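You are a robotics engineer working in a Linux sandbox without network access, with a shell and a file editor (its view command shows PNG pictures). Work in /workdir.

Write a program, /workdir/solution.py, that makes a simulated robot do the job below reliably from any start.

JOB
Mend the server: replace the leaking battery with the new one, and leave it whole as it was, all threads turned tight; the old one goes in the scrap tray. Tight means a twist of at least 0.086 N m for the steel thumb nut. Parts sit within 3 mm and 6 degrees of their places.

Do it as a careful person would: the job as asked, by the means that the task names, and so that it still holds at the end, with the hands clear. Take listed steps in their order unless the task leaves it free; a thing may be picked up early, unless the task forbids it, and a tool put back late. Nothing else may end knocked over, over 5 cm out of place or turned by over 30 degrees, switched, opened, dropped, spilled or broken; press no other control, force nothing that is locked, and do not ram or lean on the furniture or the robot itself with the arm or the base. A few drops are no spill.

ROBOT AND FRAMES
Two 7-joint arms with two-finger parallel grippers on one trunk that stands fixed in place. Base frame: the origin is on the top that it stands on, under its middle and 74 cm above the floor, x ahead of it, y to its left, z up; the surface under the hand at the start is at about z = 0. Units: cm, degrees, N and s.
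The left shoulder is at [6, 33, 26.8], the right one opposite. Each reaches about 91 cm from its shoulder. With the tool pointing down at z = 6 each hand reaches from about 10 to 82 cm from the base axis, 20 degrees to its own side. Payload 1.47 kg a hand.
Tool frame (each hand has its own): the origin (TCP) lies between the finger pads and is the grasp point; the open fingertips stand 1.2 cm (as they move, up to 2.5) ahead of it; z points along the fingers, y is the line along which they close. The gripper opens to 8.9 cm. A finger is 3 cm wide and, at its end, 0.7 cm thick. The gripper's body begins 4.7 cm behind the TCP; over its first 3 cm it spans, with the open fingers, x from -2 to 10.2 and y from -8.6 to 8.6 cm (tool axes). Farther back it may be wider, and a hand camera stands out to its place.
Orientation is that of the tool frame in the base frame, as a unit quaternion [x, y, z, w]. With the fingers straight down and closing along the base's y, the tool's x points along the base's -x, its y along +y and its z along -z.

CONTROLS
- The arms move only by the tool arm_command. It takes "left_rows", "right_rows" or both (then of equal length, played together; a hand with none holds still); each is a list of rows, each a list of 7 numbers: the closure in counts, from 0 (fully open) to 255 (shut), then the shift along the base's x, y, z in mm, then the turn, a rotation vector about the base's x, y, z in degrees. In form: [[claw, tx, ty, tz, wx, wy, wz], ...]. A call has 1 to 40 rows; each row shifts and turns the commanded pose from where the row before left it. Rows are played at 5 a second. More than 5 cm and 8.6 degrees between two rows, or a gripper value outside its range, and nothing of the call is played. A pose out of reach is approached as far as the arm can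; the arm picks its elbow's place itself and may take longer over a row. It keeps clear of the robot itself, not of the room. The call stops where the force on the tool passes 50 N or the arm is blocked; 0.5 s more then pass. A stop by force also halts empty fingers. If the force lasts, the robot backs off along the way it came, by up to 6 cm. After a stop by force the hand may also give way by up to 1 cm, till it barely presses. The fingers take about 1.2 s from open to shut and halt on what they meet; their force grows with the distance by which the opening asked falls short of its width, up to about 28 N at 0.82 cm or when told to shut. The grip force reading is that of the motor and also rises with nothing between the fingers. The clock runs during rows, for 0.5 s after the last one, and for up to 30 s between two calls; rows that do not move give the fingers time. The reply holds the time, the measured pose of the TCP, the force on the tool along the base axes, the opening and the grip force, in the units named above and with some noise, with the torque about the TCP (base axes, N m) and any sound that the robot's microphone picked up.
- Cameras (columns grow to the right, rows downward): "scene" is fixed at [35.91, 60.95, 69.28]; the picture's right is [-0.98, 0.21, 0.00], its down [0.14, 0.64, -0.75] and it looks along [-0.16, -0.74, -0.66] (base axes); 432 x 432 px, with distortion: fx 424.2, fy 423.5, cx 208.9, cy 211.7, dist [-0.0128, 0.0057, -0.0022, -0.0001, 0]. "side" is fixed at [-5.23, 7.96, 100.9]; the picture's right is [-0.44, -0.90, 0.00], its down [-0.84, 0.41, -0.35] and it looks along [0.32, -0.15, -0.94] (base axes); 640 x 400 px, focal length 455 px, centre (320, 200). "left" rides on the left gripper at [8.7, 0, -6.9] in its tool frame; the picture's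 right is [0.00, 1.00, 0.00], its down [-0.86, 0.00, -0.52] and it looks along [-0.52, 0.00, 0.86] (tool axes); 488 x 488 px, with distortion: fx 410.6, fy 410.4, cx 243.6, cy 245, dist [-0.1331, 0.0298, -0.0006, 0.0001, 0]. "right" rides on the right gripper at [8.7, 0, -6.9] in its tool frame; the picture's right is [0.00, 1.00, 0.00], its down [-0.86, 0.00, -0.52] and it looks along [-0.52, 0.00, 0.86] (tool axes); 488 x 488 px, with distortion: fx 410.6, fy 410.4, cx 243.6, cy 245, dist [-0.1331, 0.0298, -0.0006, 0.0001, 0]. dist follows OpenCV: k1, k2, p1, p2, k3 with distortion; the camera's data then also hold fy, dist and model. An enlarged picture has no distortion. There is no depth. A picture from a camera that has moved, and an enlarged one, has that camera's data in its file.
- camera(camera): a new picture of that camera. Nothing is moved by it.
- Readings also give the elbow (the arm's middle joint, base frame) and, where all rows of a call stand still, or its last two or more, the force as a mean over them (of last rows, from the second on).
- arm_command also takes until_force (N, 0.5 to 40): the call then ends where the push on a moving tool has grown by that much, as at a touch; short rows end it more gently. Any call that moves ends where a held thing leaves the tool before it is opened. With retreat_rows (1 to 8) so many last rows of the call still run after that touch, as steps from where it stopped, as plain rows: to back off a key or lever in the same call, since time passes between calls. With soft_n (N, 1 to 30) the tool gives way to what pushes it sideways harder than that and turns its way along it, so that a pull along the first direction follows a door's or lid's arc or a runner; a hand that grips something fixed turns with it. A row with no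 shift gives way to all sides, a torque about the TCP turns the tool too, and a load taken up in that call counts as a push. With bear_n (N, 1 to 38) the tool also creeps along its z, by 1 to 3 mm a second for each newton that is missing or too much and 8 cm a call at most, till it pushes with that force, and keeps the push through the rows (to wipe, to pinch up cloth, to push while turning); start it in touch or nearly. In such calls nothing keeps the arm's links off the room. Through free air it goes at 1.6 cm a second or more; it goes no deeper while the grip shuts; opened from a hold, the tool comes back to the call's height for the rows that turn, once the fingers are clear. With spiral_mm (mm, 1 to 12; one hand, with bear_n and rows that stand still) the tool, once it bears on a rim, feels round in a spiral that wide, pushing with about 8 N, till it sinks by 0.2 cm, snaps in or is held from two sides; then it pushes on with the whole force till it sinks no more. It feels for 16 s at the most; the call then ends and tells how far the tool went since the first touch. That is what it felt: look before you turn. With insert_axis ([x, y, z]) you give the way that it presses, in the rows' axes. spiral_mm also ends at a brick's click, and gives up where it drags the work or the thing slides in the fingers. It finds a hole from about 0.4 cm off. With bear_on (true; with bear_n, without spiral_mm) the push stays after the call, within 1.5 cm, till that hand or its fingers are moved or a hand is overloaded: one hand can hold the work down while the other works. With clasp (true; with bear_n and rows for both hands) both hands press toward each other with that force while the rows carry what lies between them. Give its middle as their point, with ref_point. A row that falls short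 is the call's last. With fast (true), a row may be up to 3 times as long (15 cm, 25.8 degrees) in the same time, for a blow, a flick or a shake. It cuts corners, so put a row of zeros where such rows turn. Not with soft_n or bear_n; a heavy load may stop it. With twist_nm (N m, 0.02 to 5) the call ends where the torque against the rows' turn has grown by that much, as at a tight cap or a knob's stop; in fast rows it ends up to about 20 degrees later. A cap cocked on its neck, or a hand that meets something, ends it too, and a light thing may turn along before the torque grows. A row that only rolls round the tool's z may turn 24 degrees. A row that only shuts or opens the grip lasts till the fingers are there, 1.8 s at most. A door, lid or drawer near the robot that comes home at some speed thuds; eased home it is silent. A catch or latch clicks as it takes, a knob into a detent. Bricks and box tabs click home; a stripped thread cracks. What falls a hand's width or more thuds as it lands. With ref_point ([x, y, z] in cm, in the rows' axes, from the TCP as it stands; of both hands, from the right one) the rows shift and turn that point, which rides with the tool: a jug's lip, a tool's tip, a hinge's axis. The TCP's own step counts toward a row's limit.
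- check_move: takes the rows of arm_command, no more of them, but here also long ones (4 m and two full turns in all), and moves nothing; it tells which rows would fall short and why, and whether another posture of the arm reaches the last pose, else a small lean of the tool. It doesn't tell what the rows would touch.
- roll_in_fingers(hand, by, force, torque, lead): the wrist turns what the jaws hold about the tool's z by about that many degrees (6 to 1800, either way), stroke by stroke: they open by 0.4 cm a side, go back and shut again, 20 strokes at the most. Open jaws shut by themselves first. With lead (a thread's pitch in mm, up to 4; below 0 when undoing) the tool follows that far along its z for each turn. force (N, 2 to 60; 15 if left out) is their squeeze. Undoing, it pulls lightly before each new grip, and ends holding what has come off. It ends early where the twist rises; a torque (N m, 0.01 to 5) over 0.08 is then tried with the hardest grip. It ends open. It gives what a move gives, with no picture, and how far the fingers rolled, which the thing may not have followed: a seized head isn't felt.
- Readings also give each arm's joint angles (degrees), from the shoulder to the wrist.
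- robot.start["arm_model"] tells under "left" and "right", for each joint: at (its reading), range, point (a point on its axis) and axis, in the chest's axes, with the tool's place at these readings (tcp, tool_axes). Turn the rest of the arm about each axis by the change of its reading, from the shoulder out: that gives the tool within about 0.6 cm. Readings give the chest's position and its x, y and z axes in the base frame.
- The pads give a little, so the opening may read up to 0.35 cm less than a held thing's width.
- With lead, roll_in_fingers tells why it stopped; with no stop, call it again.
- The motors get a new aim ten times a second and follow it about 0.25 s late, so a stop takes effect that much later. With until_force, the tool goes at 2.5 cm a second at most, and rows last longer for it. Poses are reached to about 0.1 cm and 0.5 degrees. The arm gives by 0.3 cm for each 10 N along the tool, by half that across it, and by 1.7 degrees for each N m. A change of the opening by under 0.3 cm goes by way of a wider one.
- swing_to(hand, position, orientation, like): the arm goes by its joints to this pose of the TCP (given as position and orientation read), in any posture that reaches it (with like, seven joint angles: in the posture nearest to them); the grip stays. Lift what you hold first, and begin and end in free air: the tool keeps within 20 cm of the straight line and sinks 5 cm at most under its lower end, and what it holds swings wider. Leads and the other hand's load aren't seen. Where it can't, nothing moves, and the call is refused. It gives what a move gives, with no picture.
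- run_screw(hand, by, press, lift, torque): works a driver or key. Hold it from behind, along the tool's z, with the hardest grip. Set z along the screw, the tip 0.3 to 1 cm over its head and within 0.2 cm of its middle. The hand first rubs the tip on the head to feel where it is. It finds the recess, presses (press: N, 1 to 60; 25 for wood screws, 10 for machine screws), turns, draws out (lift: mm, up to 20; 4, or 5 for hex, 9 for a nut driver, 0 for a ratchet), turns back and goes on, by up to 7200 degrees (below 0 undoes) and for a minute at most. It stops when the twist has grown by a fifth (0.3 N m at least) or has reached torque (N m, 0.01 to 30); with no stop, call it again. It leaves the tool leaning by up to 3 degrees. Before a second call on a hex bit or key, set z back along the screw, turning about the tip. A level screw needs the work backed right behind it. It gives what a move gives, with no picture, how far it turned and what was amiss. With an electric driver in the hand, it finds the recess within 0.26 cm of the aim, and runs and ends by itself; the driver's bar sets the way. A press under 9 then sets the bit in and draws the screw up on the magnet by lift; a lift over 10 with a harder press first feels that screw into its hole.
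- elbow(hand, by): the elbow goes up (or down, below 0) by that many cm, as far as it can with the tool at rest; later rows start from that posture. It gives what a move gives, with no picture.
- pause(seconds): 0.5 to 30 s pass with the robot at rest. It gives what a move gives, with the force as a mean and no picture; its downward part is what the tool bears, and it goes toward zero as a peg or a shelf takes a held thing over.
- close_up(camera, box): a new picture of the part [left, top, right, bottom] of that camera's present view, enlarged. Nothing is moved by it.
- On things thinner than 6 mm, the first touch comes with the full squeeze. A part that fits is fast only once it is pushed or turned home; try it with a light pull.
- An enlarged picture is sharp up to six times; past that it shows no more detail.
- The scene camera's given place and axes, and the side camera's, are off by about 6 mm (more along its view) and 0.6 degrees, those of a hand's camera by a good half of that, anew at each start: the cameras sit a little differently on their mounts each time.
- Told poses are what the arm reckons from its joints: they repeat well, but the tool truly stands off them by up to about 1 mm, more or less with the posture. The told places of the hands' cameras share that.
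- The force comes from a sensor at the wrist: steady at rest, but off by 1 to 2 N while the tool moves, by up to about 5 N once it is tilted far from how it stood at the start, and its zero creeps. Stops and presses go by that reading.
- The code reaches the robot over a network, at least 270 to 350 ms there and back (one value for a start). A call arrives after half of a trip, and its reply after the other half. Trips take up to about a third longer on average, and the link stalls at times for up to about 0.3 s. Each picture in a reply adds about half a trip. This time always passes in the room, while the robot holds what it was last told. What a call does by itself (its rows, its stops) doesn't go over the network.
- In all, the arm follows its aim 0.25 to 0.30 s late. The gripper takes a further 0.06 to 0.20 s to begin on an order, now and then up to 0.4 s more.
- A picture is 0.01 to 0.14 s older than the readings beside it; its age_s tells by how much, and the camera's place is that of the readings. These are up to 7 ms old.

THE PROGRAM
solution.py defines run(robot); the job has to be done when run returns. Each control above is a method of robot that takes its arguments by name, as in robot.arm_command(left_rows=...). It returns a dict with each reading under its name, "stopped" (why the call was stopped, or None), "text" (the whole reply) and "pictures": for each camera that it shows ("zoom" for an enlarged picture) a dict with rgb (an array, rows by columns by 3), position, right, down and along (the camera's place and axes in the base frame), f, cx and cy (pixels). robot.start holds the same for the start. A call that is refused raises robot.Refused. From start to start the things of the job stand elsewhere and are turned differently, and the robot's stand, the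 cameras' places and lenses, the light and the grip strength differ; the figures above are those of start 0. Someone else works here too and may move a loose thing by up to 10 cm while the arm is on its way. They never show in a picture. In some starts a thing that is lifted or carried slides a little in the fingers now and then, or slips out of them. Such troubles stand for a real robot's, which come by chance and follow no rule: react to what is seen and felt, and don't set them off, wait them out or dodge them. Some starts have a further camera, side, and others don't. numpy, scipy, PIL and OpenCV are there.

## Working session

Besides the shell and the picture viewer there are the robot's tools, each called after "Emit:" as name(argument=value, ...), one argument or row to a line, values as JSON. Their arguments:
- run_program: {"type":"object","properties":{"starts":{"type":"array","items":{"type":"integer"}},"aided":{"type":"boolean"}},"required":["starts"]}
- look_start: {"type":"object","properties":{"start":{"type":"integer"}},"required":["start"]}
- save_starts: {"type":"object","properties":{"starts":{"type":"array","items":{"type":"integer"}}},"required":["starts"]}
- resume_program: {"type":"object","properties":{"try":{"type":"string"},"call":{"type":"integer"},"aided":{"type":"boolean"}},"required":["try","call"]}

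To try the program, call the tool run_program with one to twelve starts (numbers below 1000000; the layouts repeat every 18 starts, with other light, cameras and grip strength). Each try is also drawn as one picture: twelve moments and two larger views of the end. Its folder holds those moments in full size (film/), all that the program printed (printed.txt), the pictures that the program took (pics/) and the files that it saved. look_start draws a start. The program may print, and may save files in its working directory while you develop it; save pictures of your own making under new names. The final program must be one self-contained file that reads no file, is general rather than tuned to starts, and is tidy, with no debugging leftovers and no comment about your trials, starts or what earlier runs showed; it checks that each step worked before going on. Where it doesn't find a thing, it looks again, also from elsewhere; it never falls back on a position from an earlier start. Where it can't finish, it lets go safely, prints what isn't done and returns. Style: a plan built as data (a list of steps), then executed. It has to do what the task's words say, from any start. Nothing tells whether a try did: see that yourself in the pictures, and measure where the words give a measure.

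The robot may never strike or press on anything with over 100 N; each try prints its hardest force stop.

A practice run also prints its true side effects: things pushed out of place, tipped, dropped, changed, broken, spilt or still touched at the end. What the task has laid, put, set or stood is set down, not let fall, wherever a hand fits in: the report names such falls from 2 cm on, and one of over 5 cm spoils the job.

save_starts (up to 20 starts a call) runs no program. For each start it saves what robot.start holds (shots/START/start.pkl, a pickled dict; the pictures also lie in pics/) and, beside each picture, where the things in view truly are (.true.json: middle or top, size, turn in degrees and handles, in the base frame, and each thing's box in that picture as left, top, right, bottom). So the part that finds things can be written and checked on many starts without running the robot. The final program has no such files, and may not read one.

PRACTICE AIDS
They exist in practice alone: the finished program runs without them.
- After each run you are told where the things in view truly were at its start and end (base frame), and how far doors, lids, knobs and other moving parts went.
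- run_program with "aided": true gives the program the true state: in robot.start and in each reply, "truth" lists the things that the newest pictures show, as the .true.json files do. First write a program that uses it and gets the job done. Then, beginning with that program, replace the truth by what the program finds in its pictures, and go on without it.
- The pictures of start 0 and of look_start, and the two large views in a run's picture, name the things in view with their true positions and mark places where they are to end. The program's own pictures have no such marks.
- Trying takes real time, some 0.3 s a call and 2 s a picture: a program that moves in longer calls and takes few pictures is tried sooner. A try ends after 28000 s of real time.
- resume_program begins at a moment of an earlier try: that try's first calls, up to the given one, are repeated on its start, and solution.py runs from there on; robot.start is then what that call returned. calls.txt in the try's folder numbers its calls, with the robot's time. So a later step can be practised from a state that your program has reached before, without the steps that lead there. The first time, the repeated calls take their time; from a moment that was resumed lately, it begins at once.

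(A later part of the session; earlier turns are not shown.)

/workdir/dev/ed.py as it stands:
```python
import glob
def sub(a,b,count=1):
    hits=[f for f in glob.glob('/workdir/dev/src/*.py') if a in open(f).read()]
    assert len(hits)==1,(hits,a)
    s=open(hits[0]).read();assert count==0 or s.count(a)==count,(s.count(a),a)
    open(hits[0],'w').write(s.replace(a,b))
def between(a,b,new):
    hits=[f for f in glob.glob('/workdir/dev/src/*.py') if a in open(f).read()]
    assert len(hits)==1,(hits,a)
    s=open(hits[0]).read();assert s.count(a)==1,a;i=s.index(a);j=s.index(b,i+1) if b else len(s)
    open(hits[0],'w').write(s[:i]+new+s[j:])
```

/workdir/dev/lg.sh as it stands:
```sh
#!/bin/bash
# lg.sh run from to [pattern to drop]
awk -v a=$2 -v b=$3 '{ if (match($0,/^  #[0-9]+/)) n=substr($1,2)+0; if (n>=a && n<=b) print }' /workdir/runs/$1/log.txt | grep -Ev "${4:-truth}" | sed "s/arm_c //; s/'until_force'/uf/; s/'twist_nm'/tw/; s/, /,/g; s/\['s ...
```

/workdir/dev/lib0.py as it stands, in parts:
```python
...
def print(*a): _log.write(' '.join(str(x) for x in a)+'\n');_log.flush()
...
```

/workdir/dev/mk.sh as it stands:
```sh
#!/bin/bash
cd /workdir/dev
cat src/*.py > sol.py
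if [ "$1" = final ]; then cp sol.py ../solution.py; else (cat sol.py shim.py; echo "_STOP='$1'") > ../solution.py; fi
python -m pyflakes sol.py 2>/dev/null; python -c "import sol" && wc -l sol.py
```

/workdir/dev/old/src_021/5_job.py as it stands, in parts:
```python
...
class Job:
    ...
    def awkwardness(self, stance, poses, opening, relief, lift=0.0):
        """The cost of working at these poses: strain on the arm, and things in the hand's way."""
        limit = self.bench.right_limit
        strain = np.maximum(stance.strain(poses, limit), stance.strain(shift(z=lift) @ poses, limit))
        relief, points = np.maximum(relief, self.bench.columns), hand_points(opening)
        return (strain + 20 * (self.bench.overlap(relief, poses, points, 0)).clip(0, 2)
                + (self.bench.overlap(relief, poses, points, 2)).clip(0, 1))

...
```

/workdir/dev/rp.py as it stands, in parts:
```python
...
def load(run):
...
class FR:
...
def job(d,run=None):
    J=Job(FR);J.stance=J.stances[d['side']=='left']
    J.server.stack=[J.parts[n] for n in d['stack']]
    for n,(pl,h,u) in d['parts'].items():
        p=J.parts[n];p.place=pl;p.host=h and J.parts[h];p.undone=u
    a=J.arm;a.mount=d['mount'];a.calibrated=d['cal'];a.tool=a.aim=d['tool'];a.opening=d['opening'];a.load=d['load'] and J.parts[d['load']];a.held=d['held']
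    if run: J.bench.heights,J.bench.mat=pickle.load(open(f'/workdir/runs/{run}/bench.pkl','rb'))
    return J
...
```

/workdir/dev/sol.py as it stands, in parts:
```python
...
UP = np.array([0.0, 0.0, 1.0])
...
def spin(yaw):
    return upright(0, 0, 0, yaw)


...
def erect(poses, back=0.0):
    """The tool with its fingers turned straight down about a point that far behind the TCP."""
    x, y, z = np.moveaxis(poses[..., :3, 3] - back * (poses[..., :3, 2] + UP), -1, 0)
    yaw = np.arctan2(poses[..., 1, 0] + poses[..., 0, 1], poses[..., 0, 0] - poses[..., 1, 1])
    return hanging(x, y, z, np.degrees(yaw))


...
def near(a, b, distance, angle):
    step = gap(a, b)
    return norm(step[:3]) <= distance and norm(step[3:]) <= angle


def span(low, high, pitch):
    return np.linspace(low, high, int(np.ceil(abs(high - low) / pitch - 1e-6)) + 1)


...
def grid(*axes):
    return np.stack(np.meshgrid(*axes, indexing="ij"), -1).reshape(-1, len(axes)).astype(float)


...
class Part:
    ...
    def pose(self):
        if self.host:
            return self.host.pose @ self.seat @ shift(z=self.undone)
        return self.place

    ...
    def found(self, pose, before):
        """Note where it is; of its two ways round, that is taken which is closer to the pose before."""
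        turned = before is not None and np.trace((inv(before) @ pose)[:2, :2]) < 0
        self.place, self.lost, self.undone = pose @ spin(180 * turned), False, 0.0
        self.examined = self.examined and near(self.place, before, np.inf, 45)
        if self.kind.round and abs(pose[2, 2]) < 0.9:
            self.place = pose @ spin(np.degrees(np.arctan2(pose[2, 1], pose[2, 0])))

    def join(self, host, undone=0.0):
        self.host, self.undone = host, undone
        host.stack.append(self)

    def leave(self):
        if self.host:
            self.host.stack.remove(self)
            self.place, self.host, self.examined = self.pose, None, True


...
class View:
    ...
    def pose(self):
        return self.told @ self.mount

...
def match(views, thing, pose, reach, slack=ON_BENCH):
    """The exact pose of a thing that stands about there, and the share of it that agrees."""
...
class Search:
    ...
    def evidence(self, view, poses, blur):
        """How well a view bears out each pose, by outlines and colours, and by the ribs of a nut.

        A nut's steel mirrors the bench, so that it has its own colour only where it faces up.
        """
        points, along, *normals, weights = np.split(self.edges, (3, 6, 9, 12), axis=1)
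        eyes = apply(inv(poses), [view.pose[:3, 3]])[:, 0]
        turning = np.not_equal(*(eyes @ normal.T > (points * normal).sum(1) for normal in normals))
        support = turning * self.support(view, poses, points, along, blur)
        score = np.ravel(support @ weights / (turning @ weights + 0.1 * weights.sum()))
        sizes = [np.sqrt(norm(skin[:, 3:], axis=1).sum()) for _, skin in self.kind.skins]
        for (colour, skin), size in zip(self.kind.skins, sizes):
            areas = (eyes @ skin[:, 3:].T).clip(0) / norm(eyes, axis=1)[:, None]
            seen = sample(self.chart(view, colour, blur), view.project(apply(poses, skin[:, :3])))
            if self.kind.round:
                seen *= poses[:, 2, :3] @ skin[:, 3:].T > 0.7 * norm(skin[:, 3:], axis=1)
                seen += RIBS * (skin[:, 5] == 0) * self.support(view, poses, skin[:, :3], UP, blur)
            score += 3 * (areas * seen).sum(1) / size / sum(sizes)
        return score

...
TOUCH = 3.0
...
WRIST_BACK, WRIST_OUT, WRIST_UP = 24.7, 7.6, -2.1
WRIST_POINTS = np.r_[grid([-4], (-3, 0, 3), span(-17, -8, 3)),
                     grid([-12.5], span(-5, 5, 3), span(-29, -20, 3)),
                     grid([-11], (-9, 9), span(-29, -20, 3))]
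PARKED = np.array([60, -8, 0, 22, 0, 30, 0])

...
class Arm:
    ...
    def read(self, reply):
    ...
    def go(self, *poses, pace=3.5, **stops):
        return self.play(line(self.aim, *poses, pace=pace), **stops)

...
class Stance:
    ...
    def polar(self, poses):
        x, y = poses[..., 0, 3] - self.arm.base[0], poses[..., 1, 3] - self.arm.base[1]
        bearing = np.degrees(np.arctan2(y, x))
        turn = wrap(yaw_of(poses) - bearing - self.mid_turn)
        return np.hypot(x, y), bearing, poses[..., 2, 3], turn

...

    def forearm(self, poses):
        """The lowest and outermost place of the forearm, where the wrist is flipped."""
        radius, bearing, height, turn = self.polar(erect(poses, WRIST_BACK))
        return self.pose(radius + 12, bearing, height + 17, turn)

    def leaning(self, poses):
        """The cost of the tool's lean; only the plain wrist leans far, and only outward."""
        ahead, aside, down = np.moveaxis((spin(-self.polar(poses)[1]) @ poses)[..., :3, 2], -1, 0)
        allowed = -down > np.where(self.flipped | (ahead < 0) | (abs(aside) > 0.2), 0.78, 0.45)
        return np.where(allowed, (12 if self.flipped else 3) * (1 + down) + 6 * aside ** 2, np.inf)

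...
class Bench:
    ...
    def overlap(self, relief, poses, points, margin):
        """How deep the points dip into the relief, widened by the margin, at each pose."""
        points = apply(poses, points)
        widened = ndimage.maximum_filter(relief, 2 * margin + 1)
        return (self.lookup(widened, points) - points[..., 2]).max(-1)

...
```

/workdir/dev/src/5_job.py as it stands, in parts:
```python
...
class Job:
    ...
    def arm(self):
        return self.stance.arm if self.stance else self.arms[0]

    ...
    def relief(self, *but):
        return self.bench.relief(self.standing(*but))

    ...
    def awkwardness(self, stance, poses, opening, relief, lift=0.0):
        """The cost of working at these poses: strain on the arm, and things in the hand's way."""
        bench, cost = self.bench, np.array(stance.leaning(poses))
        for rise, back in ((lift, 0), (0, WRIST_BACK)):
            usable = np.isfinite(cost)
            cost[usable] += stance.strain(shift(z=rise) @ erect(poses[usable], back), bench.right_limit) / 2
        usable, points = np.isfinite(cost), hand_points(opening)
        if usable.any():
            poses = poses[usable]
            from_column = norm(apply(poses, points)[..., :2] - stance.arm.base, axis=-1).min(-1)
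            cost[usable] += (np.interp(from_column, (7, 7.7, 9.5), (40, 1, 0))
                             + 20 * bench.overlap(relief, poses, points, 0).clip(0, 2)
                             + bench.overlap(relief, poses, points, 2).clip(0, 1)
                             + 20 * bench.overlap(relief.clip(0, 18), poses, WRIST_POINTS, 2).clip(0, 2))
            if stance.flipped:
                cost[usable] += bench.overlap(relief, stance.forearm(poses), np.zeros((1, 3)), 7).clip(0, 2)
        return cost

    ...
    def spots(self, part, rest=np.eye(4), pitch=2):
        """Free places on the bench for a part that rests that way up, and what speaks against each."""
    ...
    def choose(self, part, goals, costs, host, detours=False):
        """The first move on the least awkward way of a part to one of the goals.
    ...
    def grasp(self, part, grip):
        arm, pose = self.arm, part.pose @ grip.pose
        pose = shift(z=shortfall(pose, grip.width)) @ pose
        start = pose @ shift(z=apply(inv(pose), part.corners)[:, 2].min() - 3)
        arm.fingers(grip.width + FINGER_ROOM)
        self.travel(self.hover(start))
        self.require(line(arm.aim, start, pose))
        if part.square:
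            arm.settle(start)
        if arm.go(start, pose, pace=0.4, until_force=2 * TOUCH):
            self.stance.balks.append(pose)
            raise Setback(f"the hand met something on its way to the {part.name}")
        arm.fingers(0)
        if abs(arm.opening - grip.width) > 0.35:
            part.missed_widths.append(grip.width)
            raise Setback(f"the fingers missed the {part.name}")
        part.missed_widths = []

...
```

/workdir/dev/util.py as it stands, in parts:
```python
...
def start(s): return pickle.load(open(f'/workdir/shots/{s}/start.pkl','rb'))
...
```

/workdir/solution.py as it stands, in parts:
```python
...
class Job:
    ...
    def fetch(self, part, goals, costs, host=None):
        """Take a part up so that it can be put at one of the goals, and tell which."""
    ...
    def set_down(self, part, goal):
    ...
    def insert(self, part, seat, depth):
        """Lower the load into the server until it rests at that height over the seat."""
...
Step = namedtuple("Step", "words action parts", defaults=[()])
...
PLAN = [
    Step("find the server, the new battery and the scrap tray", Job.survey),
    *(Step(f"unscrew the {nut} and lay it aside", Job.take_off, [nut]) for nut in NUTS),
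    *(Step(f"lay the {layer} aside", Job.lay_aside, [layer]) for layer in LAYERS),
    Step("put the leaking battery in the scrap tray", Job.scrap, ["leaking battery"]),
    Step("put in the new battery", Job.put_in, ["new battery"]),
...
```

```bash
cd /workdir/dev; W=260 ./lg.sh 037_start104 712 740 'sightings|colour_share|truth| fit |camer' | cut -c1-190; cat > t30.py <<'E'
from rp import *
import glob,multiprocessing as mp
def one(r):
    D=load(r);o=[]
    for name,key in (('right nut','cover'),('new battery',None)):
        ds=[d for d in D.values() if (d['stack'][-1:]==['cover'] and 'new battery' in d['stack'] if key else not d['stack'])]
        if not ds: continue
        d=dict(ds[0 if key else -1]);d['load']=None;J=job(d,r);p=J.parts[name];p.leave()
        for a in J.arms: a.calibrated=True
        sp,c=J.spots(p,p.kind.rests[2]);p.place=sp[c.argmin()]
        s=J.server.pose@p.seat@spin(np.arange(0,360,30 if p.kind.round else 360));t=time.time()
        c=J.choose(p,s,np.zeros(len(s)),J.server,True);o.append('%.0f (%.0fs)'%(c.cost,time.time()-t))
    return '%d: '%(int(r.split('start')[1])%18)+' '.join(o)
if __name__=='__main__':
    cv2.setNumThreads(0);seen={}
    for r in sorted(x for a in ('021','026','027','028','032','037') for x in glob.glob(f'../runs/{a}_*')):
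        if 'STEP screw' in open(r+'/log.txt').read(): seen[int(r.split('start')[-1])%18]=r.split('/')[-1]
    with mp.Pool(2) as p: print(' | '.join(p.imap(one,[seen[k] for k in sorted(seen)])))
E
python t30.py; python -c "
from rp import *
print(FR.start['arm_model']['left']['range'])"
```

```text
  #712 t1396 l 8  <31.92 33.12 5.62 y92.9 T150.6> w 3.57 F [0.3,0.4,-0.6] Tz -0.02 q [18,-17,-38,166,30,38,49] el [3,38,56]  
  #714 t1399 l 8 {uf: 6.0} <32.00 32.29 2.94 y93.0 T150.7> w 3.57 F [0.1,0.3,0.4] Tz -0.02 q [25,-9,-41,166,43,35,39] el [7,36,56] STOP in row 8 (left hand): the force on the tool changed by
!! SETBACK the hand met something on its way to the right nut
 > recover
  #715 t1401 l 1  <32.09 32.29 2.93 y93.0 T150.7> w 4.47 F [0.2,0.7,-0.5] Tz 0.0 q [25,-8,-41,166,44,35,39] el [7,36,56]  
  #716 t1402 l 2  <31.96 33.56 5.60 y92.9 T150.7> w 4.47 F [0.1,0.8,-0.7] Tz -0.01 q [17,-16,-39,166,29,39,48] el [3,38,56]  
 = choose right nut -> inf True None None None False 
 = choose right nut -> 79.19 False leftN G2.1 <35.60 -27.50 1.09 y-60.0 T90.0> False (10.3s)
 > adopt leftN
 > calibrate right nut
 > inspect right nut <32.04 31.52 2.70 y-85.9 T149.2>
  #718 t1421 l 32  <32.11 31.67 5.21 y-85.8 T179.6> w 8.79 F [0.0,0.6,-0.5] Tz 0.02 q [25,-21,-27,170,-19,30,-69] el [2,38,56]  
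 > grasp right nut G2.1
  #720 t1423 l 1  <32.14 31.68 5.22 y-86.1 T179.7> w 3.57 F [0.3,0.8,-0.8] Tz 0.0 q [25,-21,-28,170,-19,30,-70] el [2,38,56]  
  #722 t1427 l 8  <32.14 30.65 5.64 y-84.3 T149.0> w 3.57 F [0.4,0.4,-0.1] Tz 0.03 q [26,-7,-2,159,-37,50,-31] el [7,32,56]  
  #724 t1430 l 9 {uf: 6.0} <32.13 31.51 2.92 y-84.2 T149.1> w 3.6 F [1.0,-1.2,2.8] Tz 0.08 q [24,-2,-3,160,-42,45,-28] el [10,32,56]  
  #725 t1432 l 1  <32.04 31.57 2.97 y-84.5 T149.2> w 2.16 F [-2.6,-0.9,6.4] Tz 0.04 q [24,-2,-3,160,-41,45,-28] el [10,32,56]  
  #727 t1434 l 5 {uf: 5} <32.07 31.59 4.34 y-84.2 T149.2> w 2.16 F [0.4,0.5,-0.6] Tz 0.03 q [24,-5,-3,160,-40,47,-30] el [8,32,56]  
 = lifts -> True 
 > set_down right nut <35.60 -27.50 1.09 y-60.0 T90.0>
 > poise <35.60 -27.50 1.09 y-60.0 T90.0> 3.30
  #729 t1444 l 40  <34.88 -25.94 15.08 y-60.1 T157.7> w 2.16 F [0.2,0.8,-0.7] Tz -0.02 q [57,27,8,102,-9,29,10] el [15,18,51]  
  #730 t1449 l 6 {uf: 9.0} <34.81 -25.92 5.22 y-59.7 T120.0> w 2.16 F [0.2,0.5,-0.9] Tz -0.06 q [83,50,-22,120,-1,-46,20] el [11,8,42]  
 = HOLD right nut <0.59 0.00 1.52 y0.0 T30.0> change [0. 0. 0. 0. 0. 0.] None
  #733 t1451 l 3 {uf: 9.0} <34.84 -25.92 4.58 y-59.7 T120.2> w 2.16 F [0.3,1.0,-0.7] Tz -0.1 q [83,51,-21,119,-1,-47,20] el [11,7,41]  
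  #734 t1453 l 2 {uf: 9.0} <34.85 -26.02 4.58 y-59.7 T120.2> w 2.16 F [0.0,1.0,-0.5] Tz -0.06 q [83,51,-21,119,-1,-47,20] el [11,7,41]  
  #735 t1454 l 2 {uf: 9.0} <34.85 -26.01 4.58 y-59.7 T120.2> w 2.16 F [0.0,0.8,-0.3] Tz -0.05 q [84,52,-23,119,-1,-47,21] el [11,7,41]  
  #736 t1455 l 1  <34.81 -26.14 4.66 y-60.4 T119.8> w 2.16 F [0.1,0.7,-0.8] Tz -0.06 q [85,52,-23,118,-1,-47,21] el [10,7,41]  
  #737 t1459 l 28 {uf: 3.0} <34.84 -26.08 3.13 y-60.4 T119.9> w 2.16 F [0.8,0.8,-0.2] Tz -0.09 q [84,54,-22,117,0,-48,21] el [11,7,40] STOP in row 13 (left hand): the force on the tool chang
 = lower <35.60 -27.50 1.09 y-60.0 T90.0> -0.90 -> 1.80 
  #738 t1460 l 1  <34.85 -26.10 3.16 y-60.3 T119.9> w 3.57 F [0.8,0.6,0.6] Tz -0.05 q [84,54,-22,117,0,-48,21] el [11,7,40]  
  #739 t1462 l 2  <33.53 -23.75 6.79 y-60.4 T119.9> w 3.57 F [-0.2,1.1,-0.3] Tz -0.05 q [86,46,-24,126,0,-48,19] el [10,9,44]  
 > find right nut
 > views_round right nut 27
 > adopt leftN
 > calibrate right nut
0: 31 (18s) 43 (11s) | 1: 86 (14s) 125 (8s) | 2: 38 (16s) 39 (8s) | 3: 38 (16s) 87 (9s) | 4: 34 (19s) 44 (11s) | 5: 50 (15s) 86 (9s) | 6: 78 (14s) 174 (8s) | 7: 47 (13s) 129 (8s) | 8: 45 (17s) 51 (9s) | 9: 47 (14s) 127 (7s) | 10: 34 (21s) 46 (11s) | 11: 44 (19s) 47 (10s) | 12: 31 (17s) 48 (10s) | 13: 32 (14s) 43 (7s) | 14: 107 (13s) inf (7s) | 15: 50 (16s) 77 (8s) | 16: 31 (15s) 48 (7s) | 17: 37 (15s) 85 (10s)
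[[-175.0, 175.0], [-116.0, 118.0], [-175.0, 175.0], [-3.0, 181.0], [-175.0, 175.0], [-95.0, 178.0], [-175.0, 175.0]]
```

```bash
cd /workdir/dev; python - <<'E'
from ed import *
sub('''        if self.kind.round and abs(pose[2, 2]) < 0.9:
            self.place = pose @ spin(np.degrees(np.arctan2(pose[2, 1], pose[2, 0])))
''','''        if self.kind.round:
            x, y = (UP if abs(pose[2, 2]) < 0.9 else before[:3, 0]) @ pose[:3, :2]
            self.place = pose @ spin(np.degrees(np.arctan2(y, x)))
''')
sub('''only the plain wrist leans far, and only outward."""''','''only the plain wrist leans far, and not inward."""''')
sub('self.flipped | (ahead < 0) | (abs(aside) > 0.2)','self.flipped | (ahead < -0.25)')
sub('''        if arm.go(start, pose, pace=0.4, until_force=2 * TOUCH):
''','''        if arm.go(start, pose, pace=0.4, until_force=2 * TOUCH) and not near(arm.tool, pose, 0.25, 3):
''')
E
./mk.sh ""; python t30.py
```

```text
2038 sol.py
0: 31 (19s) 34 (12s) | 1: 50 (15s) 50 (8s) | 2: 35 (18s) 37 (9s) | 3: 37 (18s) 49 (10s) | 4: 34 (20s) 35 (12s) | 5: 48 (16s) 47 (10s) | 6: 51 (15s) 126 (7s) | 7: 47 (14s) 53 (7s) | 8: 44 (17s) 38 (9s) | 9: 47 (13s) 48 (7s) | 10: 33 (22s) 35 (12s) | 11: 44 (20s) 46 (11s) | 12: 31 (20s) 41 (12s) | 13: 32 (16s) 39 (8s) | 14: 76 (15s) 134 (8s) | 15: 43 (18s) 56 (8s) | 16: 31 (17s) 48 (9s) | 17: 35 (17s) 45 (10s)
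```

```bash
cd /workdir/dev; python - <<'E'
from ed import *
between('WRIST_POINTS = np.r_','PARKED =','''HEEL_POINTS = grid([-4], (-3, 0, 3), span(-26, -8, 3))
WRIST_POINTS = np.r_[grid([-12.5], span(-5, 5, 3), span(-29, -20, 3)),
                     grid([-11], (-9, 9), span(-29, -20, 3))]
''')
sub('''                             + 20 * bench.overlap(relief.clip(0, 18), poses, WRIST_POINTS, 2).clip(0, 2))
''','''                             )
            for links, points in (poses, HEEL_POINTS), (stance.wrist(poses), WRIST_POINTS):
                cost[usable] += 20 * bench.overlap(relief.clip(0, 18), links, points, 2).clip(0, 2)
''')
sub('''.clip(0, 1)
                             )''','.clip(0, 1))')
sub('''    def forearm(self, poses):''','''    def wrist(self, poses):
        """The poses with the hand's turn left out."""
        return poses @ spin(self.polar(erect(poses, WRIST_BACK))[3])

    def forearm(self, poses):''')
E
./mk.sh ""; python t30.py
```

```text
2043 sol.py
0: 31 (20s) 33 (11s) | 1: 48 (16s) 48 (8s) | 2: 35 (18s) 38 (10s) | 3: 33 (20s) 40 (10s) | 4: 35 (21s) 36 (12s) | 5: 49 (17s) 47 (10s) | 6: 45 (15s) 54 (8s) | 7: 48 (14s) 51 (7s) | 8: 43 (18s) 39 (10s) | 9: 45 (14s) 41 (8s) | 10: 33 (23s) 36 (11s) | 11: 44 (20s) 46 (11s) | 12: 31 (19s) 38 (10s) | 13: 32 (15s) 40 (7s) | 14: 49 (14s) 100 (7s) | 15: 36 (18s) 54 (9s) | 16: 31 (18s) 39 (9s) | 17: 35 (18s) 44 (10s)
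```

```bash
cd /workdir/dev; cat > flip.py <<'E'

def _flip(s,part):
    if part.pose[2,2]>-0.9 or s.arm.load: s.set_down(part,s.fetch(part,*s.spots(part,part.kind.rests[2])))
PLAN.insert([i for i,s in enumerate(PLAN) if 'put in the new' in s.words][0],Step('flip battery',_flip,['new battery']))
PLAN.insert([i for i,s in enumerate(PLAN) if 'left nut on' in s.words][0],Step('flip nut',_flip,['left nut']))
E
./mk.sh "left nut on"; cat flip.py >> ../solution.py
```

```text
2043 sol.py
```

Emit:
run_program(
  starts=[19,21,23,24,25,27,29,14,33,35],
  aided=true,
)

```text
start 19: the program ran to its end; ended at 4402 s after 2077 calls; force stops 0; side effects: none; picture: runs/038_start19/film.png
truly, at the start (base frame, cm): server base middle [30.1, 20.5, 4.4], turned -127.0 degrees; new battery middle [18.3, 11.0, 1.0], turned -60.0 degrees; server cover middle [30.1, 20.5, 5.7], turned -127.0 degrees; steel thumb nut middle [33.4, 24.9, 8.5], turned -127.0 degrees; steel thumb nut middle [26.8, 16.1, 8.5], turned -127.0 degrees; scrap tray top [16.5, -12.4, 0.3], turned 36.0 degrees; coffee mug middle [47.1, 57.0, 4.8], turned 168.0 degrees; server leaflet middle [54.8, 25.2, 13.3], turned -89.0 degrees; scrap tray middle [16.5, -12.4, 1.5], turned 36.0 degrees; pen pot middle [71.5, 58.0, 4.9], turned -90.0 degrees
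truly, at the end (base frame, cm): server base middle [21.7, 24.1, 4.4], turned -119.0 degrees; new battery middle [21.6, 24.1, 2.0], turned -119.0 degrees; drive board middle [21.7, 24.1, 6.8], turned -119.0 degrees; server cover middle [21.7, 24.0, 5.7], turned -119.0 degrees; steel thumb nut middle [24.3, 28.9, 8.5], turned 10.0 degrees; steel thumb nut middle [36.0, 6.6, 0.7], turned -154.0 degrees; leaking battery middle [16.4, -12.2, 1.4], turned 37.0 degrees; scrap tray top [16.5, -12.4, 0.3], turned 36.0 degrees; server leaflet middle [54.8, 25.2, 13.3], turned -89.0 degrees; coffee mug middle [47.1, 57.0, 4.8], turned 168.0 degrees; scrap tray middle [16.5, -12.4, 1.5], turned 36.0 degrees
setbacks: ['#284 the scrap tray is not where it was', '#318 the leaking battery is not where it was', '#357 the new battery is not where it was', '#761 the new battery is nowhere to be seen', '#957 the right arm did not get there', '#1130 the new battery is nowhere to be seen', '#1357 the server is not where it was'] cpu 757 wall 5529

start 21: the program ran to its end; ended at 1994 s after 998 calls; force stops 0; side effects: none; picture: runs/038_start21/film.png
truly, at the start (base frame, cm): server base middle [31.1, 16.3, 4.4], turned -110.0 degrees; new battery middle [29.2, 1.0, 1.0], turned -53.0 degrees; main board middle [31.1, 16.3, 4.9], turned -110.0 degrees; server cover middle [31.1, 16.3, 5.7], turned -110.0 degrees; steel thumb nut middle [33.0, 21.5, 8.5], turned -110.0 degrees; steel thumb nut middle [29.3, 11.1, 8.5], turned -110.0 degrees; leaking battery middle [31.1, 16.3, 2.0], turned -110.0 degrees; scrap tray top [24.9, -24.7, 0.3], turned 21.0 degrees; coffee mug middle [47.1, 47.0, 4.8], turned 168.0 degrees; server leaflet middle [62.5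, -0.3, 13.3], turned -91.0 degrees; scrap tray middle [24.9, -24.7, 1.5], turned 21.0 degrees
truly, at the end (base frame, cm): server base middle [30.8, 16.0, 4.4], turned -108.0 degrees; new battery middle [30.8, 15.9, 2.0], turned -108.0 degrees; main board middle [30.8, 15.9, 4.9], turned -108.0 degrees; server cover middle [30.8, 15.9, 5.7], turned -108.0 degrees; steel thumb nut middle [32.5, 21.2, 8.5], turned -169.0 degrees; steel thumb nut middle [44.0, 24.2, 0.7], turned 49.0 degrees; scrap tray top [24.9, -24.7, 0.3], turned 21.0 degrees; coffee mug middle [47.1, 47.0, 4.8], turned 168.0 degrees; server leaflet middle [62.5, -0.3, 13.3], turned -91.0 degrees
setbacks: [] cpu 291 wall 2914

start 23: the program ran to its end; ended at 3173 s after 1474 calls; force stops 0; side effects: none; picture: runs/038_start23/film.png
truly, at the start (base frame, cm): server base middle [11.3, 13.3, 4.4], turned -120.0 degrees; new battery middle [16.1, -8.8, 1.0], turned -55.0 degrees; main board middle [11.3, 13.3, 4.9], turned -120.0 degrees; server cover middle [11.3, 13.3, 5.7], turned -120.0 degrees; steel thumb nut middle [14.0, 18.0, 8.5], turned -120.0 degrees; steel thumb nut middle [8.5, 8.5, 8.5], turned -120.0 degrees; scrap tray top [29.5, 15.3, 0.3], turned 135.0 degrees; server leaflet middle [60.9, 3.2, 13.3], turned -89.0 degrees; coffee mug middle [47.1, 52.0, 4.8], turned 168.0 degrees; scrap tray middle [29.5, 15.3, 1.5], turned 135.0 degrees
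truly, at the end (base frame, cm): server base middle [11.5, 13.6, 4.4], turned -116.0 degrees; new battery middle [11.5, 13.6, 2.0], turned -115.0 degrees; main board middle [11.5, 13.7, 4.9], turned -116.0 degrees; server cover middle [11.6, 13.7, 5.7], turned -116.0 degrees; steel thumb nut middle [13.9, 18.6, 8.5], turned 28.0 degrees; steel thumb nut middle [25.9, -6.6, 0.7], turned -68.0 degrees; leaking battery middle [29.5, 15.0, 1.4], turned -45.0 degrees; scrap tray top [29.5, 15.4, 0.3], turned 135.0 degrees; scrap tray middle [29.5, 15.4, 1.5], turned 135.0 degrees
setbacks: ['#570 the new battery is not where it was', '#773 the drive board is not where it was', '#955 the left nut slipped out of the fingers', '#1009 the left nut slipped out of the fingers', '#1251 the hand met something on its way to the left nut'] cpu 615 wall 4317

start 24: the program ran to its end; ended at 3778 s after 1765 calls; force stops 0; side effects: none; picture: runs/038_start24/film.png
truly, at the start (base frame, cm): server base middle [31.3, 13.9, 4.4], turned -50.0 degrees; new battery middle [12.0, 6.1, 1.0], turned -144.0 degrees; main board middle [31.3, 13.9, 4.9], turned -50.0 degrees; server cover middle [31.3, 13.9, 5.7], turned -50.0 degrees; steel thumb nut middle [27.8, 18.1, 8.5], turned -50.0 degrees; steel thumb nut middle [34.9, 9.7, 8.5], turned -50.0 degrees; scrap tray top [22.0, -24.1, 0.3], turned -26.0 degrees; server leaflet middle [52.6, 3.2, 13.3], turned -84.0 degrees; scrap tray middle [22.0, -24.1, 1.5], turned -26.0 degrees
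truly, at the end (base frame, cm): server base middle [31.4, 13.8, 4.4], turned -49.0 degrees; new battery middle [31.4, 13.8, 2.0], turned -49.0 degrees; server cover middle [31.4, 13.7, 5.7], turned -49.0 degrees; steel thumb nut middle [47.7, 33.6, 1.0], turned 54.0 degrees; steel thumb nut middle [19.9, -0.2, 0.7], turned -109.0 degrees; leaking battery middle [22.2, -24.1, 1.4], turned -26.0 degrees; scrap tray top [22.0, -24.1, 0.3], turned -26.0 degrees; coffee mug middle [47.1, 47.0, 4.8], turned 168.0 degrees; server leaflet middle [53.2, 1.8, 13.3], turned -87.0 degrees
setbacks: ['#543 the new battery is nowhere to be seen', '#729 the new battery is nowhere to be seen', '#946 the right arm did not get there', '#963 the right arm did not get there', '#1269 the new battery is not where it was', '#1494 the right hand met something', '#1748 the left arm did not get there', '#1753 the left arm cannot reach there', '#1755 the left arm did not get there', '#1757 the left arm did not get there', '#1759 the left arm did not get there', '#1761 the left arm did not get there'] cpu 739 wall 4806

start 25: the program ran to its end; ended at 3716 s after 1755 calls; force stops 0; side effects: none; picture: runs/038_start25/film.png
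truly, at the start (base frame, cm): server base middle [27.2, 17.0, 4.4], turned -143.0 degrees; new battery middle [24.7, -2.7, 1.0], turned -42.0 degrees; main board middle [27.2, 17.0, 4.9], turned -143.0 degrees; server cover middle [27.2, 17.0, 5.7], turned -143.0 degrees; steel thumb nut middle [31.5, 20.4, 8.5], turned -143.0 degrees; steel thumb nut middle [22.8, 13.7, 8.5], turned -143.0 degrees; leaking battery middle [27.2, 17.0, 2.0], turned -143.0 degrees; scrap tray top [16.6, -15.8, 0.3], turned 10.0 degrees; coffee mug middle [47.1, 52.0, 4.8], turned 168.0 degrees; server leaflet middle [51.9, 13.0, 13.3], turned -76.0 degrees; pen pot middle [71.5, 53.0, 4.9], turned -90.0 degrees
truly, at the end (base frame, cm): server base middle [27.2, 17.0, 4.4], turned -142.0 degrees; new battery middle [23.9, 1.1, 3.5], turned 122.0 degrees; battery clamp middle [29.9, -15.1, 1.4], turned -90.0 degrees; drive board middle [35.9, -10.9, 0.8], turned -90.0 degrees; server cover middle [30.0, 43.0, 4.7], turned 60.0 degrees; steel thumb nut middle [34.1, 3.0, 0.7], turned -119.0 degrees; steel thumb nut middle [15.9, 7.0, 0.7], turned -126.0 degrees; leaking battery middle [16.8, -16.0, 1.4], turned 10.0 degrees; scrap tray top [16.6, -15.8, 0.3], turned 10.0 degrees; server leaflet middle [51.9, 13.0, 13.3], turned -76.0 degrees; scrap tray middle [16.6, -15.8, 1.5], turned 10.0 degrees
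Stopped: no arm can bring the new battery to its place. Not done: flip battery; put in the new battery; put back the battery clamp; put back the main board; put back the drive board; put back the cover; flip nut; screw the left nut on tight; screw the right nut on tight; take the hands clear.
setbacks: ['#391 the new battery is not where it was', '#538 the new battery is not where it was', '#613 the new battery is not where it was', '#662 the new battery is not where it was', '#729 no arm can bring the new battery to its place', '#755 no arm can bring the new battery to its place', '#1257 no arm can bring the new battery to its place', '#1751 no arm can bring the new battery to its place'] cpu 849 wall 4906

start 27: the program ran to its end; ended at 1544 s after 704 calls; force stops 0; side effects: none; picture: runs/038_start27/film.png
truly, at the start (base frame, cm): server base middle [31.7, 22.6, 4.4], turned -78.0 degrees; new battery middle [21.7, 9.7, 1.0], turned 83.0 degrees; main board middle [31.7, 22.6, 4.9], turned -78.0 degrees; server cover middle [31.7, 22.6, 5.7], turned -78.0 degrees; steel thumb nut middle [30.6, 28.0, 8.5], turned -78.0 degrees; steel thumb nut middle [32.8, 17.2, 8.5], turned -78.0 degrees; server leaflet middle [52.6, 15.7, 13.3], turned -96.0 degrees; coffee mug middle [47.1, 57.0, 4.8], turned 168.0 degrees
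truly, at the end (base frame, cm): server base middle [31.7, 22.4, 4.4], turned -78.0 degrees; new battery middle [19.9, 6.2, 1.9], turned 3.0 degrees; battery clamp middle [42.0, 44.4, 1.4], turned 0.0 degrees; main board middle [43.8, -17.7, 1.1], turned 0.0 degrees; drive board middle [28.0, -5.6, 0.8], turned -30.0 degrees; server cover middle [26.0, 50.4, 4.7], turned 180.0 degrees; steel thumb nut middle [34.0, 38.6, 0.7], turned 148.0 degrees; steel thumb nut middle [32.0, 4.5, 0.7], turned -66.0 degrees; leaking battery middle [16.0, -15.6, 1.4], turned -37.0 degrees; scrap tray top [16.0, -15.5, 0.3], turned -37.0 degrees; server leaflet middle [52.6, 15.7, 13.3], turned -96.0 degrees; scrap tray middle [16.0, -15.5, 1.5], turned -37.0 degrees
Stopped: no arm can bring the new battery to its place. Not done: put in the new battery; put back the battery clamp; put back the main board; put back the drive board; put back the cover; flip nut; screw the left nut on tight; screw the right nut on tight; take the hands clear.
setbacks: ['#236 the main board slipped out of the fingers', '#686 no arm can bring the new battery to its place', '#688 no arm can bring the new battery to its place', '#690 no arm can bring the new battery to its place', '#692 no arm can bring the new battery to its place', '#694 no arm can bring the new battery to its place', '#696 no arm can bring the new battery to its place', '#698 no arm can bring the new battery to its place', '#700 no arm can bring the new battery to its place'] cpu 307 wall 2412

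start 29: the program ran to its end; ended at 3590 s after 1724 calls; force stops 0; side effects: none; picture: runs/038_start29/film.png
truly, at the start (base frame, cm): server base middle [21.6, -36.3, 4.4], turned -95.0 degrees; new battery middle [9.9, -50.8, 1.0], turned 177.0 degrees; main board middle [21.6, -36.3, 4.9], turned -95.0 degrees; server cover middle [21.6, -36.3, 5.7], turned -95.0 degrees; steel thumb nut middle [22.1, -30.8, 8.5], turned -95.0 degrees; steel thumb nut middle [21.0, -41.8, 8.5], turned -95.0 degrees; scrap tray top [28.7, -56.6, 0.3], turned 9.0 degrees; coffee mug middle [47.0, 7.0, 4.8], turned 168.0 degrees; scrap tray middle [28.7, -56.6, 1.5], turned 9.0 degrees
truly, at the end (base frame, cm): server base middle [21.6, -36.1, 4.4], turned -98.0 degrees; new battery middle [21.6, -36.0, 2.0], turned -98.0 degrees; main board middle [21.6, -36.1, 4.9], turned -98.0 degrees; server cover middle [21.6, -36.0, 5.7], turned -98.0 degrees; steel thumb nut middle [22.3, -30.6, 8.5], turned -15.0 degrees; steel thumb nut middle [38.0, -22.2, 0.7], turned 110.0 degrees; leaking battery middle [28.5, -56.5, 1.4], turned -171.0 degrees; scrap tray top [28.7, -56.6, 0.3], turned 9.0 degrees; scrap tray middle [28.7, -56.6, 1.5], turned 9.0 degrees; server leaflet middle [53.2, -44.9, 13.3], turned -107.0 degrees
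setbacks: ['#866 the new battery is nowhere to be seen', '#1191 the hand met something on its way to the main board', '#1200 the main board is not where it was', '#1632 the right hand has no room to turn the left nut'] cpu 598 wall 4589

start 14: the program ran to its end; ended at 2695 s after 1365 calls; force stops 0; side effects: none; picture: runs/038_start14/film.png
truly, at the start (base frame, cm): server base middle [24.8, 15.7, 4.4], turned -86.0 degrees; new battery middle [34.3, -1.2, 1.0], turned 92.0 degrees; main board middle [24.8, 15.7, 4.9], turned -86.0 degrees; server cover middle [24.8, 15.7, 5.7], turned -86.0 degrees; steel thumb nut middle [24.5, 21.2, 8.5], turned -86.0 degrees; steel thumb nut middle [25.2, 10.2, 8.5], turned -86.0 degrees; scrap tray top [24.1, -24.8, 0.3], turned -27.0 degrees; server leaflet middle [51.0, 1.6, 13.3], turned -92.0 degrees; coffee mug middle [47.1, 47.0, 4.8], turned 168.0 degrees
truly, at the end (base frame, cm): server base middle [24.8, 15.5, 4.4], turned -87.0 degrees; new battery middle [24.9, 15.4, 2.0], turned -87.0 degrees; main board middle [24.9, 15.4, 4.9], turned -87.0 degrees; drive board middle [24.9, 15.4, 6.8], turned -87.0 degrees; server cover middle [24.9, 15.4, 5.7], turned -87.0 degrees; steel thumb nut middle [24.5, 20.9, 8.5], turned 54.0 degrees; steel thumb nut middle [26.0, 29.7, 0.7], turned 24.0 degrees; leaking battery middle [24.0, -25.0, 1.4], turned -27.0 degrees; scrap tray top [24.1, -24.8, 0.3], turned -27.0 degrees; server leaflet middle [52.2, -2.8, 13.3], turned -98.0 degrees; coffee mug middle [47.1, 47.0, 4.8], turned 168.0 degrees
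setbacks: ['#555 the new battery is nowhere to be seen'] cpu 425 wall 3620

start 33: the program ran to its end; ended at 1912 s after 867 calls; force stops 5, the hardest at 91 N; side effects: none; picture: runs/038_start33/film.png
truly, at the start (base frame, cm): server base middle [22.8, -21.6, 4.4], turned -77.0 degrees; new battery middle [21.1, -37.0, 1.0], turned -16.0 degrees; server cover middle [22.8, -21.6, 5.7], turned -77.0 degrees; steel thumb nut middle [21.6, -16.2, 8.5], turned -77.0 degrees; steel thumb nut middle [24.0, -26.9, 8.5], turned -77.0 degrees; server leaflet middle [48.4, -19.3, 13.3], turned -102.0 degrees; coffee mug middle [47.0, 17.0, 4.8], turned 168.0 degrees
truly, at the end (base frame, cm): server base middle [22.7, -21.6, 4.4], turned -78.0 degrees; new battery middle [56.1, -72.1, 3.5], turned 154.0 degrees; battery clamp middle [31.5, -52.5, 1.4], turned 108.0 degrees; main board middle [18.8, 13.2, 1.1], turned -5.0 degrees; drive board middle [12.0, -7.6, 0.8], turned -120.0 degrees; server cover middle [19.0, 3.6, 4.7], turned 4.0 degrees; steel thumb nut middle [25.4, -8.1, 0.7], turned 148.0 degrees; steel thumb nut middle [22.0, -5.6, 0.7], turned 149.0 degrees; leaking battery middle [14.8, -51.2, 1.4], turned -19.0 degrees; coffee mug middle [48.7, 18.4, 4.8], turned 177.0 degrees
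Stopped: the right hand met something. Not done: put in the new battery; put back the battery clamp; put back the main board; put back the drive board; put back the cover; flip nut; screw the left nut on tight; screw the right nut on tight; take the hands clear.
setbacks: ['#203 the cover slipped out of the fingers', '#300 the battery clamp slipped out of the fingers', '#414 the leaking battery slipped out of the fingers', '#470 the hand met something on its way to the leaking battery', '#475 the leaking battery is not where it was', '#560 the leaking battery slipped out of the fingers', '#707 the right hand met something', '#786 the right arm did not get there', '#787 the right arm did not get there', '#800 the right arm did not get there', '#842 the right arm did not get there', '#846 the right arm did not get there'] cpu 302 wall 2677

start 35: the program ran to its end; ended at 2277 s after 1098 calls; force stops 0; side effects: none; picture: runs/038_start35/film.png
truly, at the start (base frame, cm): server base middle [24.7, 24.0, 4.4], turned -63.0 degrees; new battery middle [30.0, 3.0, 1.0], turned 116.0 degrees; server cover middle [24.7, 24.0, 5.7], turned -63.0 degrees; steel thumb nut middle [22.1, 28.9, 8.5], turned -63.0 degrees; steel thumb nut middle [27.2, 19.1, 8.5], turned -63.0 degrees; scrap tray top [18.2, -14.8, 0.3], turned -36.0 degrees; coffee mug middle [47.1, 57.0, 4.8], turned 168.0 degrees; server leaflet middle [61.4, 19.2, 13.3], turned -93.0 degrees; pen pot middle [71.5, 58.0, 4.9], turned -90.0 degrees; scrap tray middle [18.2, -14.8, 1.5], turned -36.0 degrees
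truly, at the end (base frame, cm): server base middle [24.5, 24.2, 4.4], turned -62.0 degrees; new battery middle [24.5, 24.2, 2.0], turned -62.0 degrees; server cover middle [24.4, 24.3, 5.7], turned -62.0 degrees; steel thumb nut middle [21.9, 29.1, 8.5], turned -4.0 degrees; steel thumb nut middle [39.9, 24.2, 0.7], turned -14.0 degrees; server leaflet middle [61.4, 19.2, 13.3], turned -93.0 degrees; coffee mug middle [47.1, 57.0, 4.8], turned 168.0 degrees
setbacks: ['#1030 the left arm did not get there'] cpu 327 wall 3193
```

```bash
cd /workdir/dev; cat > t31.py <<'E'
from rp import *
for r in sys.argv[1:]:
    print(r);n=0;on=False;o=[];T=None
    for l in open(f'../runs/{r}/log.txt'):
        m=re.match(r'  #(\d+)',l)
        if m: n=int(m[1])
        if l.startswith('== STEP'):
            on='flip' in l or 'new batt' in l and 'put in' in l or 'nut on' in l;key='newbatt' if 'batt' in l else 'thumnut'
            if on: o.append('\n '+l[8:16]+':')
        if not on: continue
        if ' truth ' in l: T=ast.literal_eval(l.split('truth ')[1])
        m=re.match(r' > grasp .* G(\S+)',l)
        if m: o.append('#%d G%s'%(n,m[1]))
        m=re.match(r' = lower <.* (\S+)> -0.90 -> (\S+)',l)
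        if m: o.append('>%s h%s'%(m[1][1:].split('.')[0],m[2][:3]))
        m=re.match(r' = found <(\S+) (\S+) (\S+) .* (\S+)> ',l)
        if m:
            t=min([t for t in T if t[0]==key] or [(0,(0,0,0),0,-1)],key=lambda t:abs(t[1][0]-float(m[1]))+abs(t[1][1]-float(m[2])))
            o.append('=%s/%d z%.1f|'%(m[4][1:].split('.')[0],t[3],t[1][2]))
        if l.startswith('!!'): o.append('!'+l.split()[-2][:4]+l.split()[-1][:4])
    print(' '.join(o)[:900])
E
python t31.py 038_start{19,21,23,24,25,27,29,14,33,35}
```

```text
038_start19

 flip bat: !itwas =/0 z1.0| #448 G3.7 >90 h-0. =/90 z3.5| #510 G3.7 >180 h0.5 =/180 z1.0| 
 put in t: #568 G3.7 >90 h-0. !beseen =/90 z3.5| =/90 z3.5| !getther !beseen =/90 z3.5| #1284 G3.7 >0 h0.0 =/0 z1.0| #1342 G3.7E !itwas =/0 z24.3| 
 flip nut: #1574 G2.1 >90 h1.1 =/0 z0.7| #1633 G2.1 >90 h0.4 =/90 z1.0| #1692 G2.1 >90 h-0. =/90 z1.0| #1750 G2.1 >180 h1.0 =/180 z0.7| 
 screw th: #1816 G2.1 >90 h0.5 =/90 z1.0| #1874 G2.1 >90 h-0. =/90 z1.0| #1929 G2.1 >0 h1.4 =/0 z0.7| #1987 G2.1E #2024 G2.1E
038_start21

 flip bat: #349 G3.7 >90 h0.0 =/90 z3.5| #409 G3.7 >180 h0.0 =/180 z1.0| 
 put in t: #467 G3.7 >90 h0.0 =/90 z3.5| #522 G3.7 >0 h0.4 =/0 z1.0| #580 G3.7E 
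 flip nut: #741 G2.1 >90 h1.1 =/90 z1.0| #801 G2.1 >180 h1.1 =/180 z0.7| 
 screw th: #858 G2.1 >90 h0.9 =/0 z0.7| #915 G2.1E #953 G2.1E
038_start23

 flip bat: #388 G3.7 >90 h0.0 =/90 z3.5| #459 G3.7 >180 h-0. =/180 z1.0| 
 put in t: #517 G3.7 >90 h0.1 =/90 z3.5| !itwas =/90 z3.5| #608 G3.7 >0 h0.4 =/0 z1.0| #668 G3.7E 
 flip nut: #887 G2.1 >90 h2.1 =/90 z1.0| #944 G2.1 !thefing =/0 z0.7| #994 G2.1 !thefing =/0 z0.7| #1056 G2.1 >90 h2.0 =/90 z1.0| #1125 G2.1 >180 h1.1 =/180 z0.7| 
 screw th: #1189 G2.1 >90 h0.2 =/90 z1.0| #1246 G2.1 !leftnut #1257 G1.3 >90 h-0. =/90 z1.0| #1313 G2.1 >0 h1.9 =/0 z0.7| #1371 G2.1E #1413 G2.1E
038_start24

 flip bat: #337 G3.7 >90 h0.0 !beseen !beseen =/90 z3.5| #800 G3.7 >90 h0.0 =/90 z3.5| #855 G3.7 >180 h0.3 =/180 z1.0| 
 put in t: #913 G7.0 >90 h0.1 !getther !getther =/90 z1.9| #1005 G7.0 >90 h0.0 =/90 z1.9| #1211 G7.0 >0 h0.6 =/0 z1.0| !itwas =/0 z1.0| #1325 G3.7E 
 flip nut: #1489 G2.1 !metsome #1504 G2.1 >90 h1.0 =/0 z0.7| #1563 G2.1 >90 h0.4 =/90 z1.0| #1625 G2.1 >180 h1.0 =/180 z0.7| 
 screw th: #1682 G2.1 >90 h1.0 =/90 z1.0| #1745 G2.1 !getther !reacther !getther !getther !getther !getther !getther !getther
038_start25

 flip bat: #307 G3.7E >0 h-0. #332 G3.7 >90 h0.1 =/90 z3.5| !itwas =/90 z3.5| !itwas =/90 z3.5| !itwas =/90 z3.5| !itwas =/90 z3.5| !itsplac !itsplac #764 G3.7 >90 h-0. =/90 z3.5| #826 G3.7 >90 h0.0 =/90 z3.5| #889 G3.7 >90 h-0. =/90 z3.5| #950 G3.7 >90 h0.0 =/90 z3.5| #1013 G3.7 >90 h-0. =/90 z3.5| #1076 G3.7 >90 h0.0 =/90 z3.5| #1138 G3.7 >90 h-0. =/90 z3.5| #1200 G3.7 >90 h0.0 =/90 z3.5| !itsplac #1267 G3.7 >90 h0.0 =/90 z3.5| #1328 G3.7 >90 h0.0 =/90 z3.5| #1389 G3.7 >90 h-0. =/90 z3.5| #1450 G3.7 >90 h0.0 =/90 z3.5| #1513 G3.7 >90 h-0. =/90 z3.5| #1574 G3.7 >90 h0.0 =/90 z3.5| #1635 G3.7 >90 h0.0 =/90 z3.5| #1698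 G3.7 >90 h0.0 =/90 z3.5| !itsplac
038_start27

 flip bat: #333 G3.7E >0 h-0. #389 G7.0 >90 h0.1 =/90 z1.9| #451 G7.0 >180 h-0. =/180 z1.0| 
 put in t: #509 G7.0 >90 h-0. =/90 z1.9| !itsplac !itsplac !itsplac !itsplac !itsplac !itsplac !itsplac !itsplac
038_start29

 flip bat: #360 G3.7E >0 h-0. #392 G3.7 >90 h-0. =/90 z3.5| #603 G3.7 >180 h0.4 =/176 z2.7| 
 put in t: #660 G3.7 >90 h-0. !beseen =/90 z3.5| #1057 G3.7 >0 h-0. =/0 z1.0| #1119 G3.7E 
 flip nut: #1375 G2.1 >90 h0.4 =/90 z1.0| #1435 G2.1 >180 h1.0 =/180 z0.7| 
 screw th: #1490 G2.1 >90 h1.0 =/90 z1.0| #1546 G2.1 >0 h0.8 =/0 z0.7| #1607 G2.1E !leftnut #1661 G2.1E
038_start14

 flip bat: #353 G3.7 >90 h-0. !beseen =/90 z3.5| #709 G3.7 >180 h0.4 =/180 z1.0| 
 put in t: #769 G3.7 >90 h-0. =/90 z3.5| #824 G3.7 >0 h0.8 =/0 z1.0| #883 G3.7E 
 flip nut: #1059 G2.1 >90 h1.1 =/90 z1.0| #1119 G2.1 >180 h1.0 =/180 z0.7| 
 screw th: #1175 G2.1 >90 h0.5 =/90 z1.0| #1232 G2.1 >0 h0.6 =/0 z0.7| #1291 G2.1E #1325 G2.1E
038_start33

 flip bat: #608 G3.7E >0 h-0. #637 G3.7 >90 h-0. =/90 z3.5| #695 G3.7 !metsome >180 h0.0 =/179 z3.1| 
 put in t: #756 G3.7 >90 h0.3 !getther !getther !getther =/90 z3.5| !getther !getther !getther !metsome !metsome
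038_start35

 flip bat: #352 G3.7 >90 h-0. =/90 z3.5| #409 G3.7 >180 h0.1 =/180 z1.0| 
 put in t: #467 G3.7 >90 h-0. =/90 z3.5| #522 G3.7 >0 h0.5 =/0 z1.0| #582 G3.7E 
 flip nut: #750 G2.1 >90 h1.1 =/0 z0.7| #809 G2.1 >90 h0.3 =/90 z1.0| #867 G2.1 >180 h0.9 =/179 z3.0| 
 screw th: #920 G2.1 >90 h1.0 =/0 z0.7| #981 G2.1E #1017 G2.1E !getther #1037 G2.1E
```

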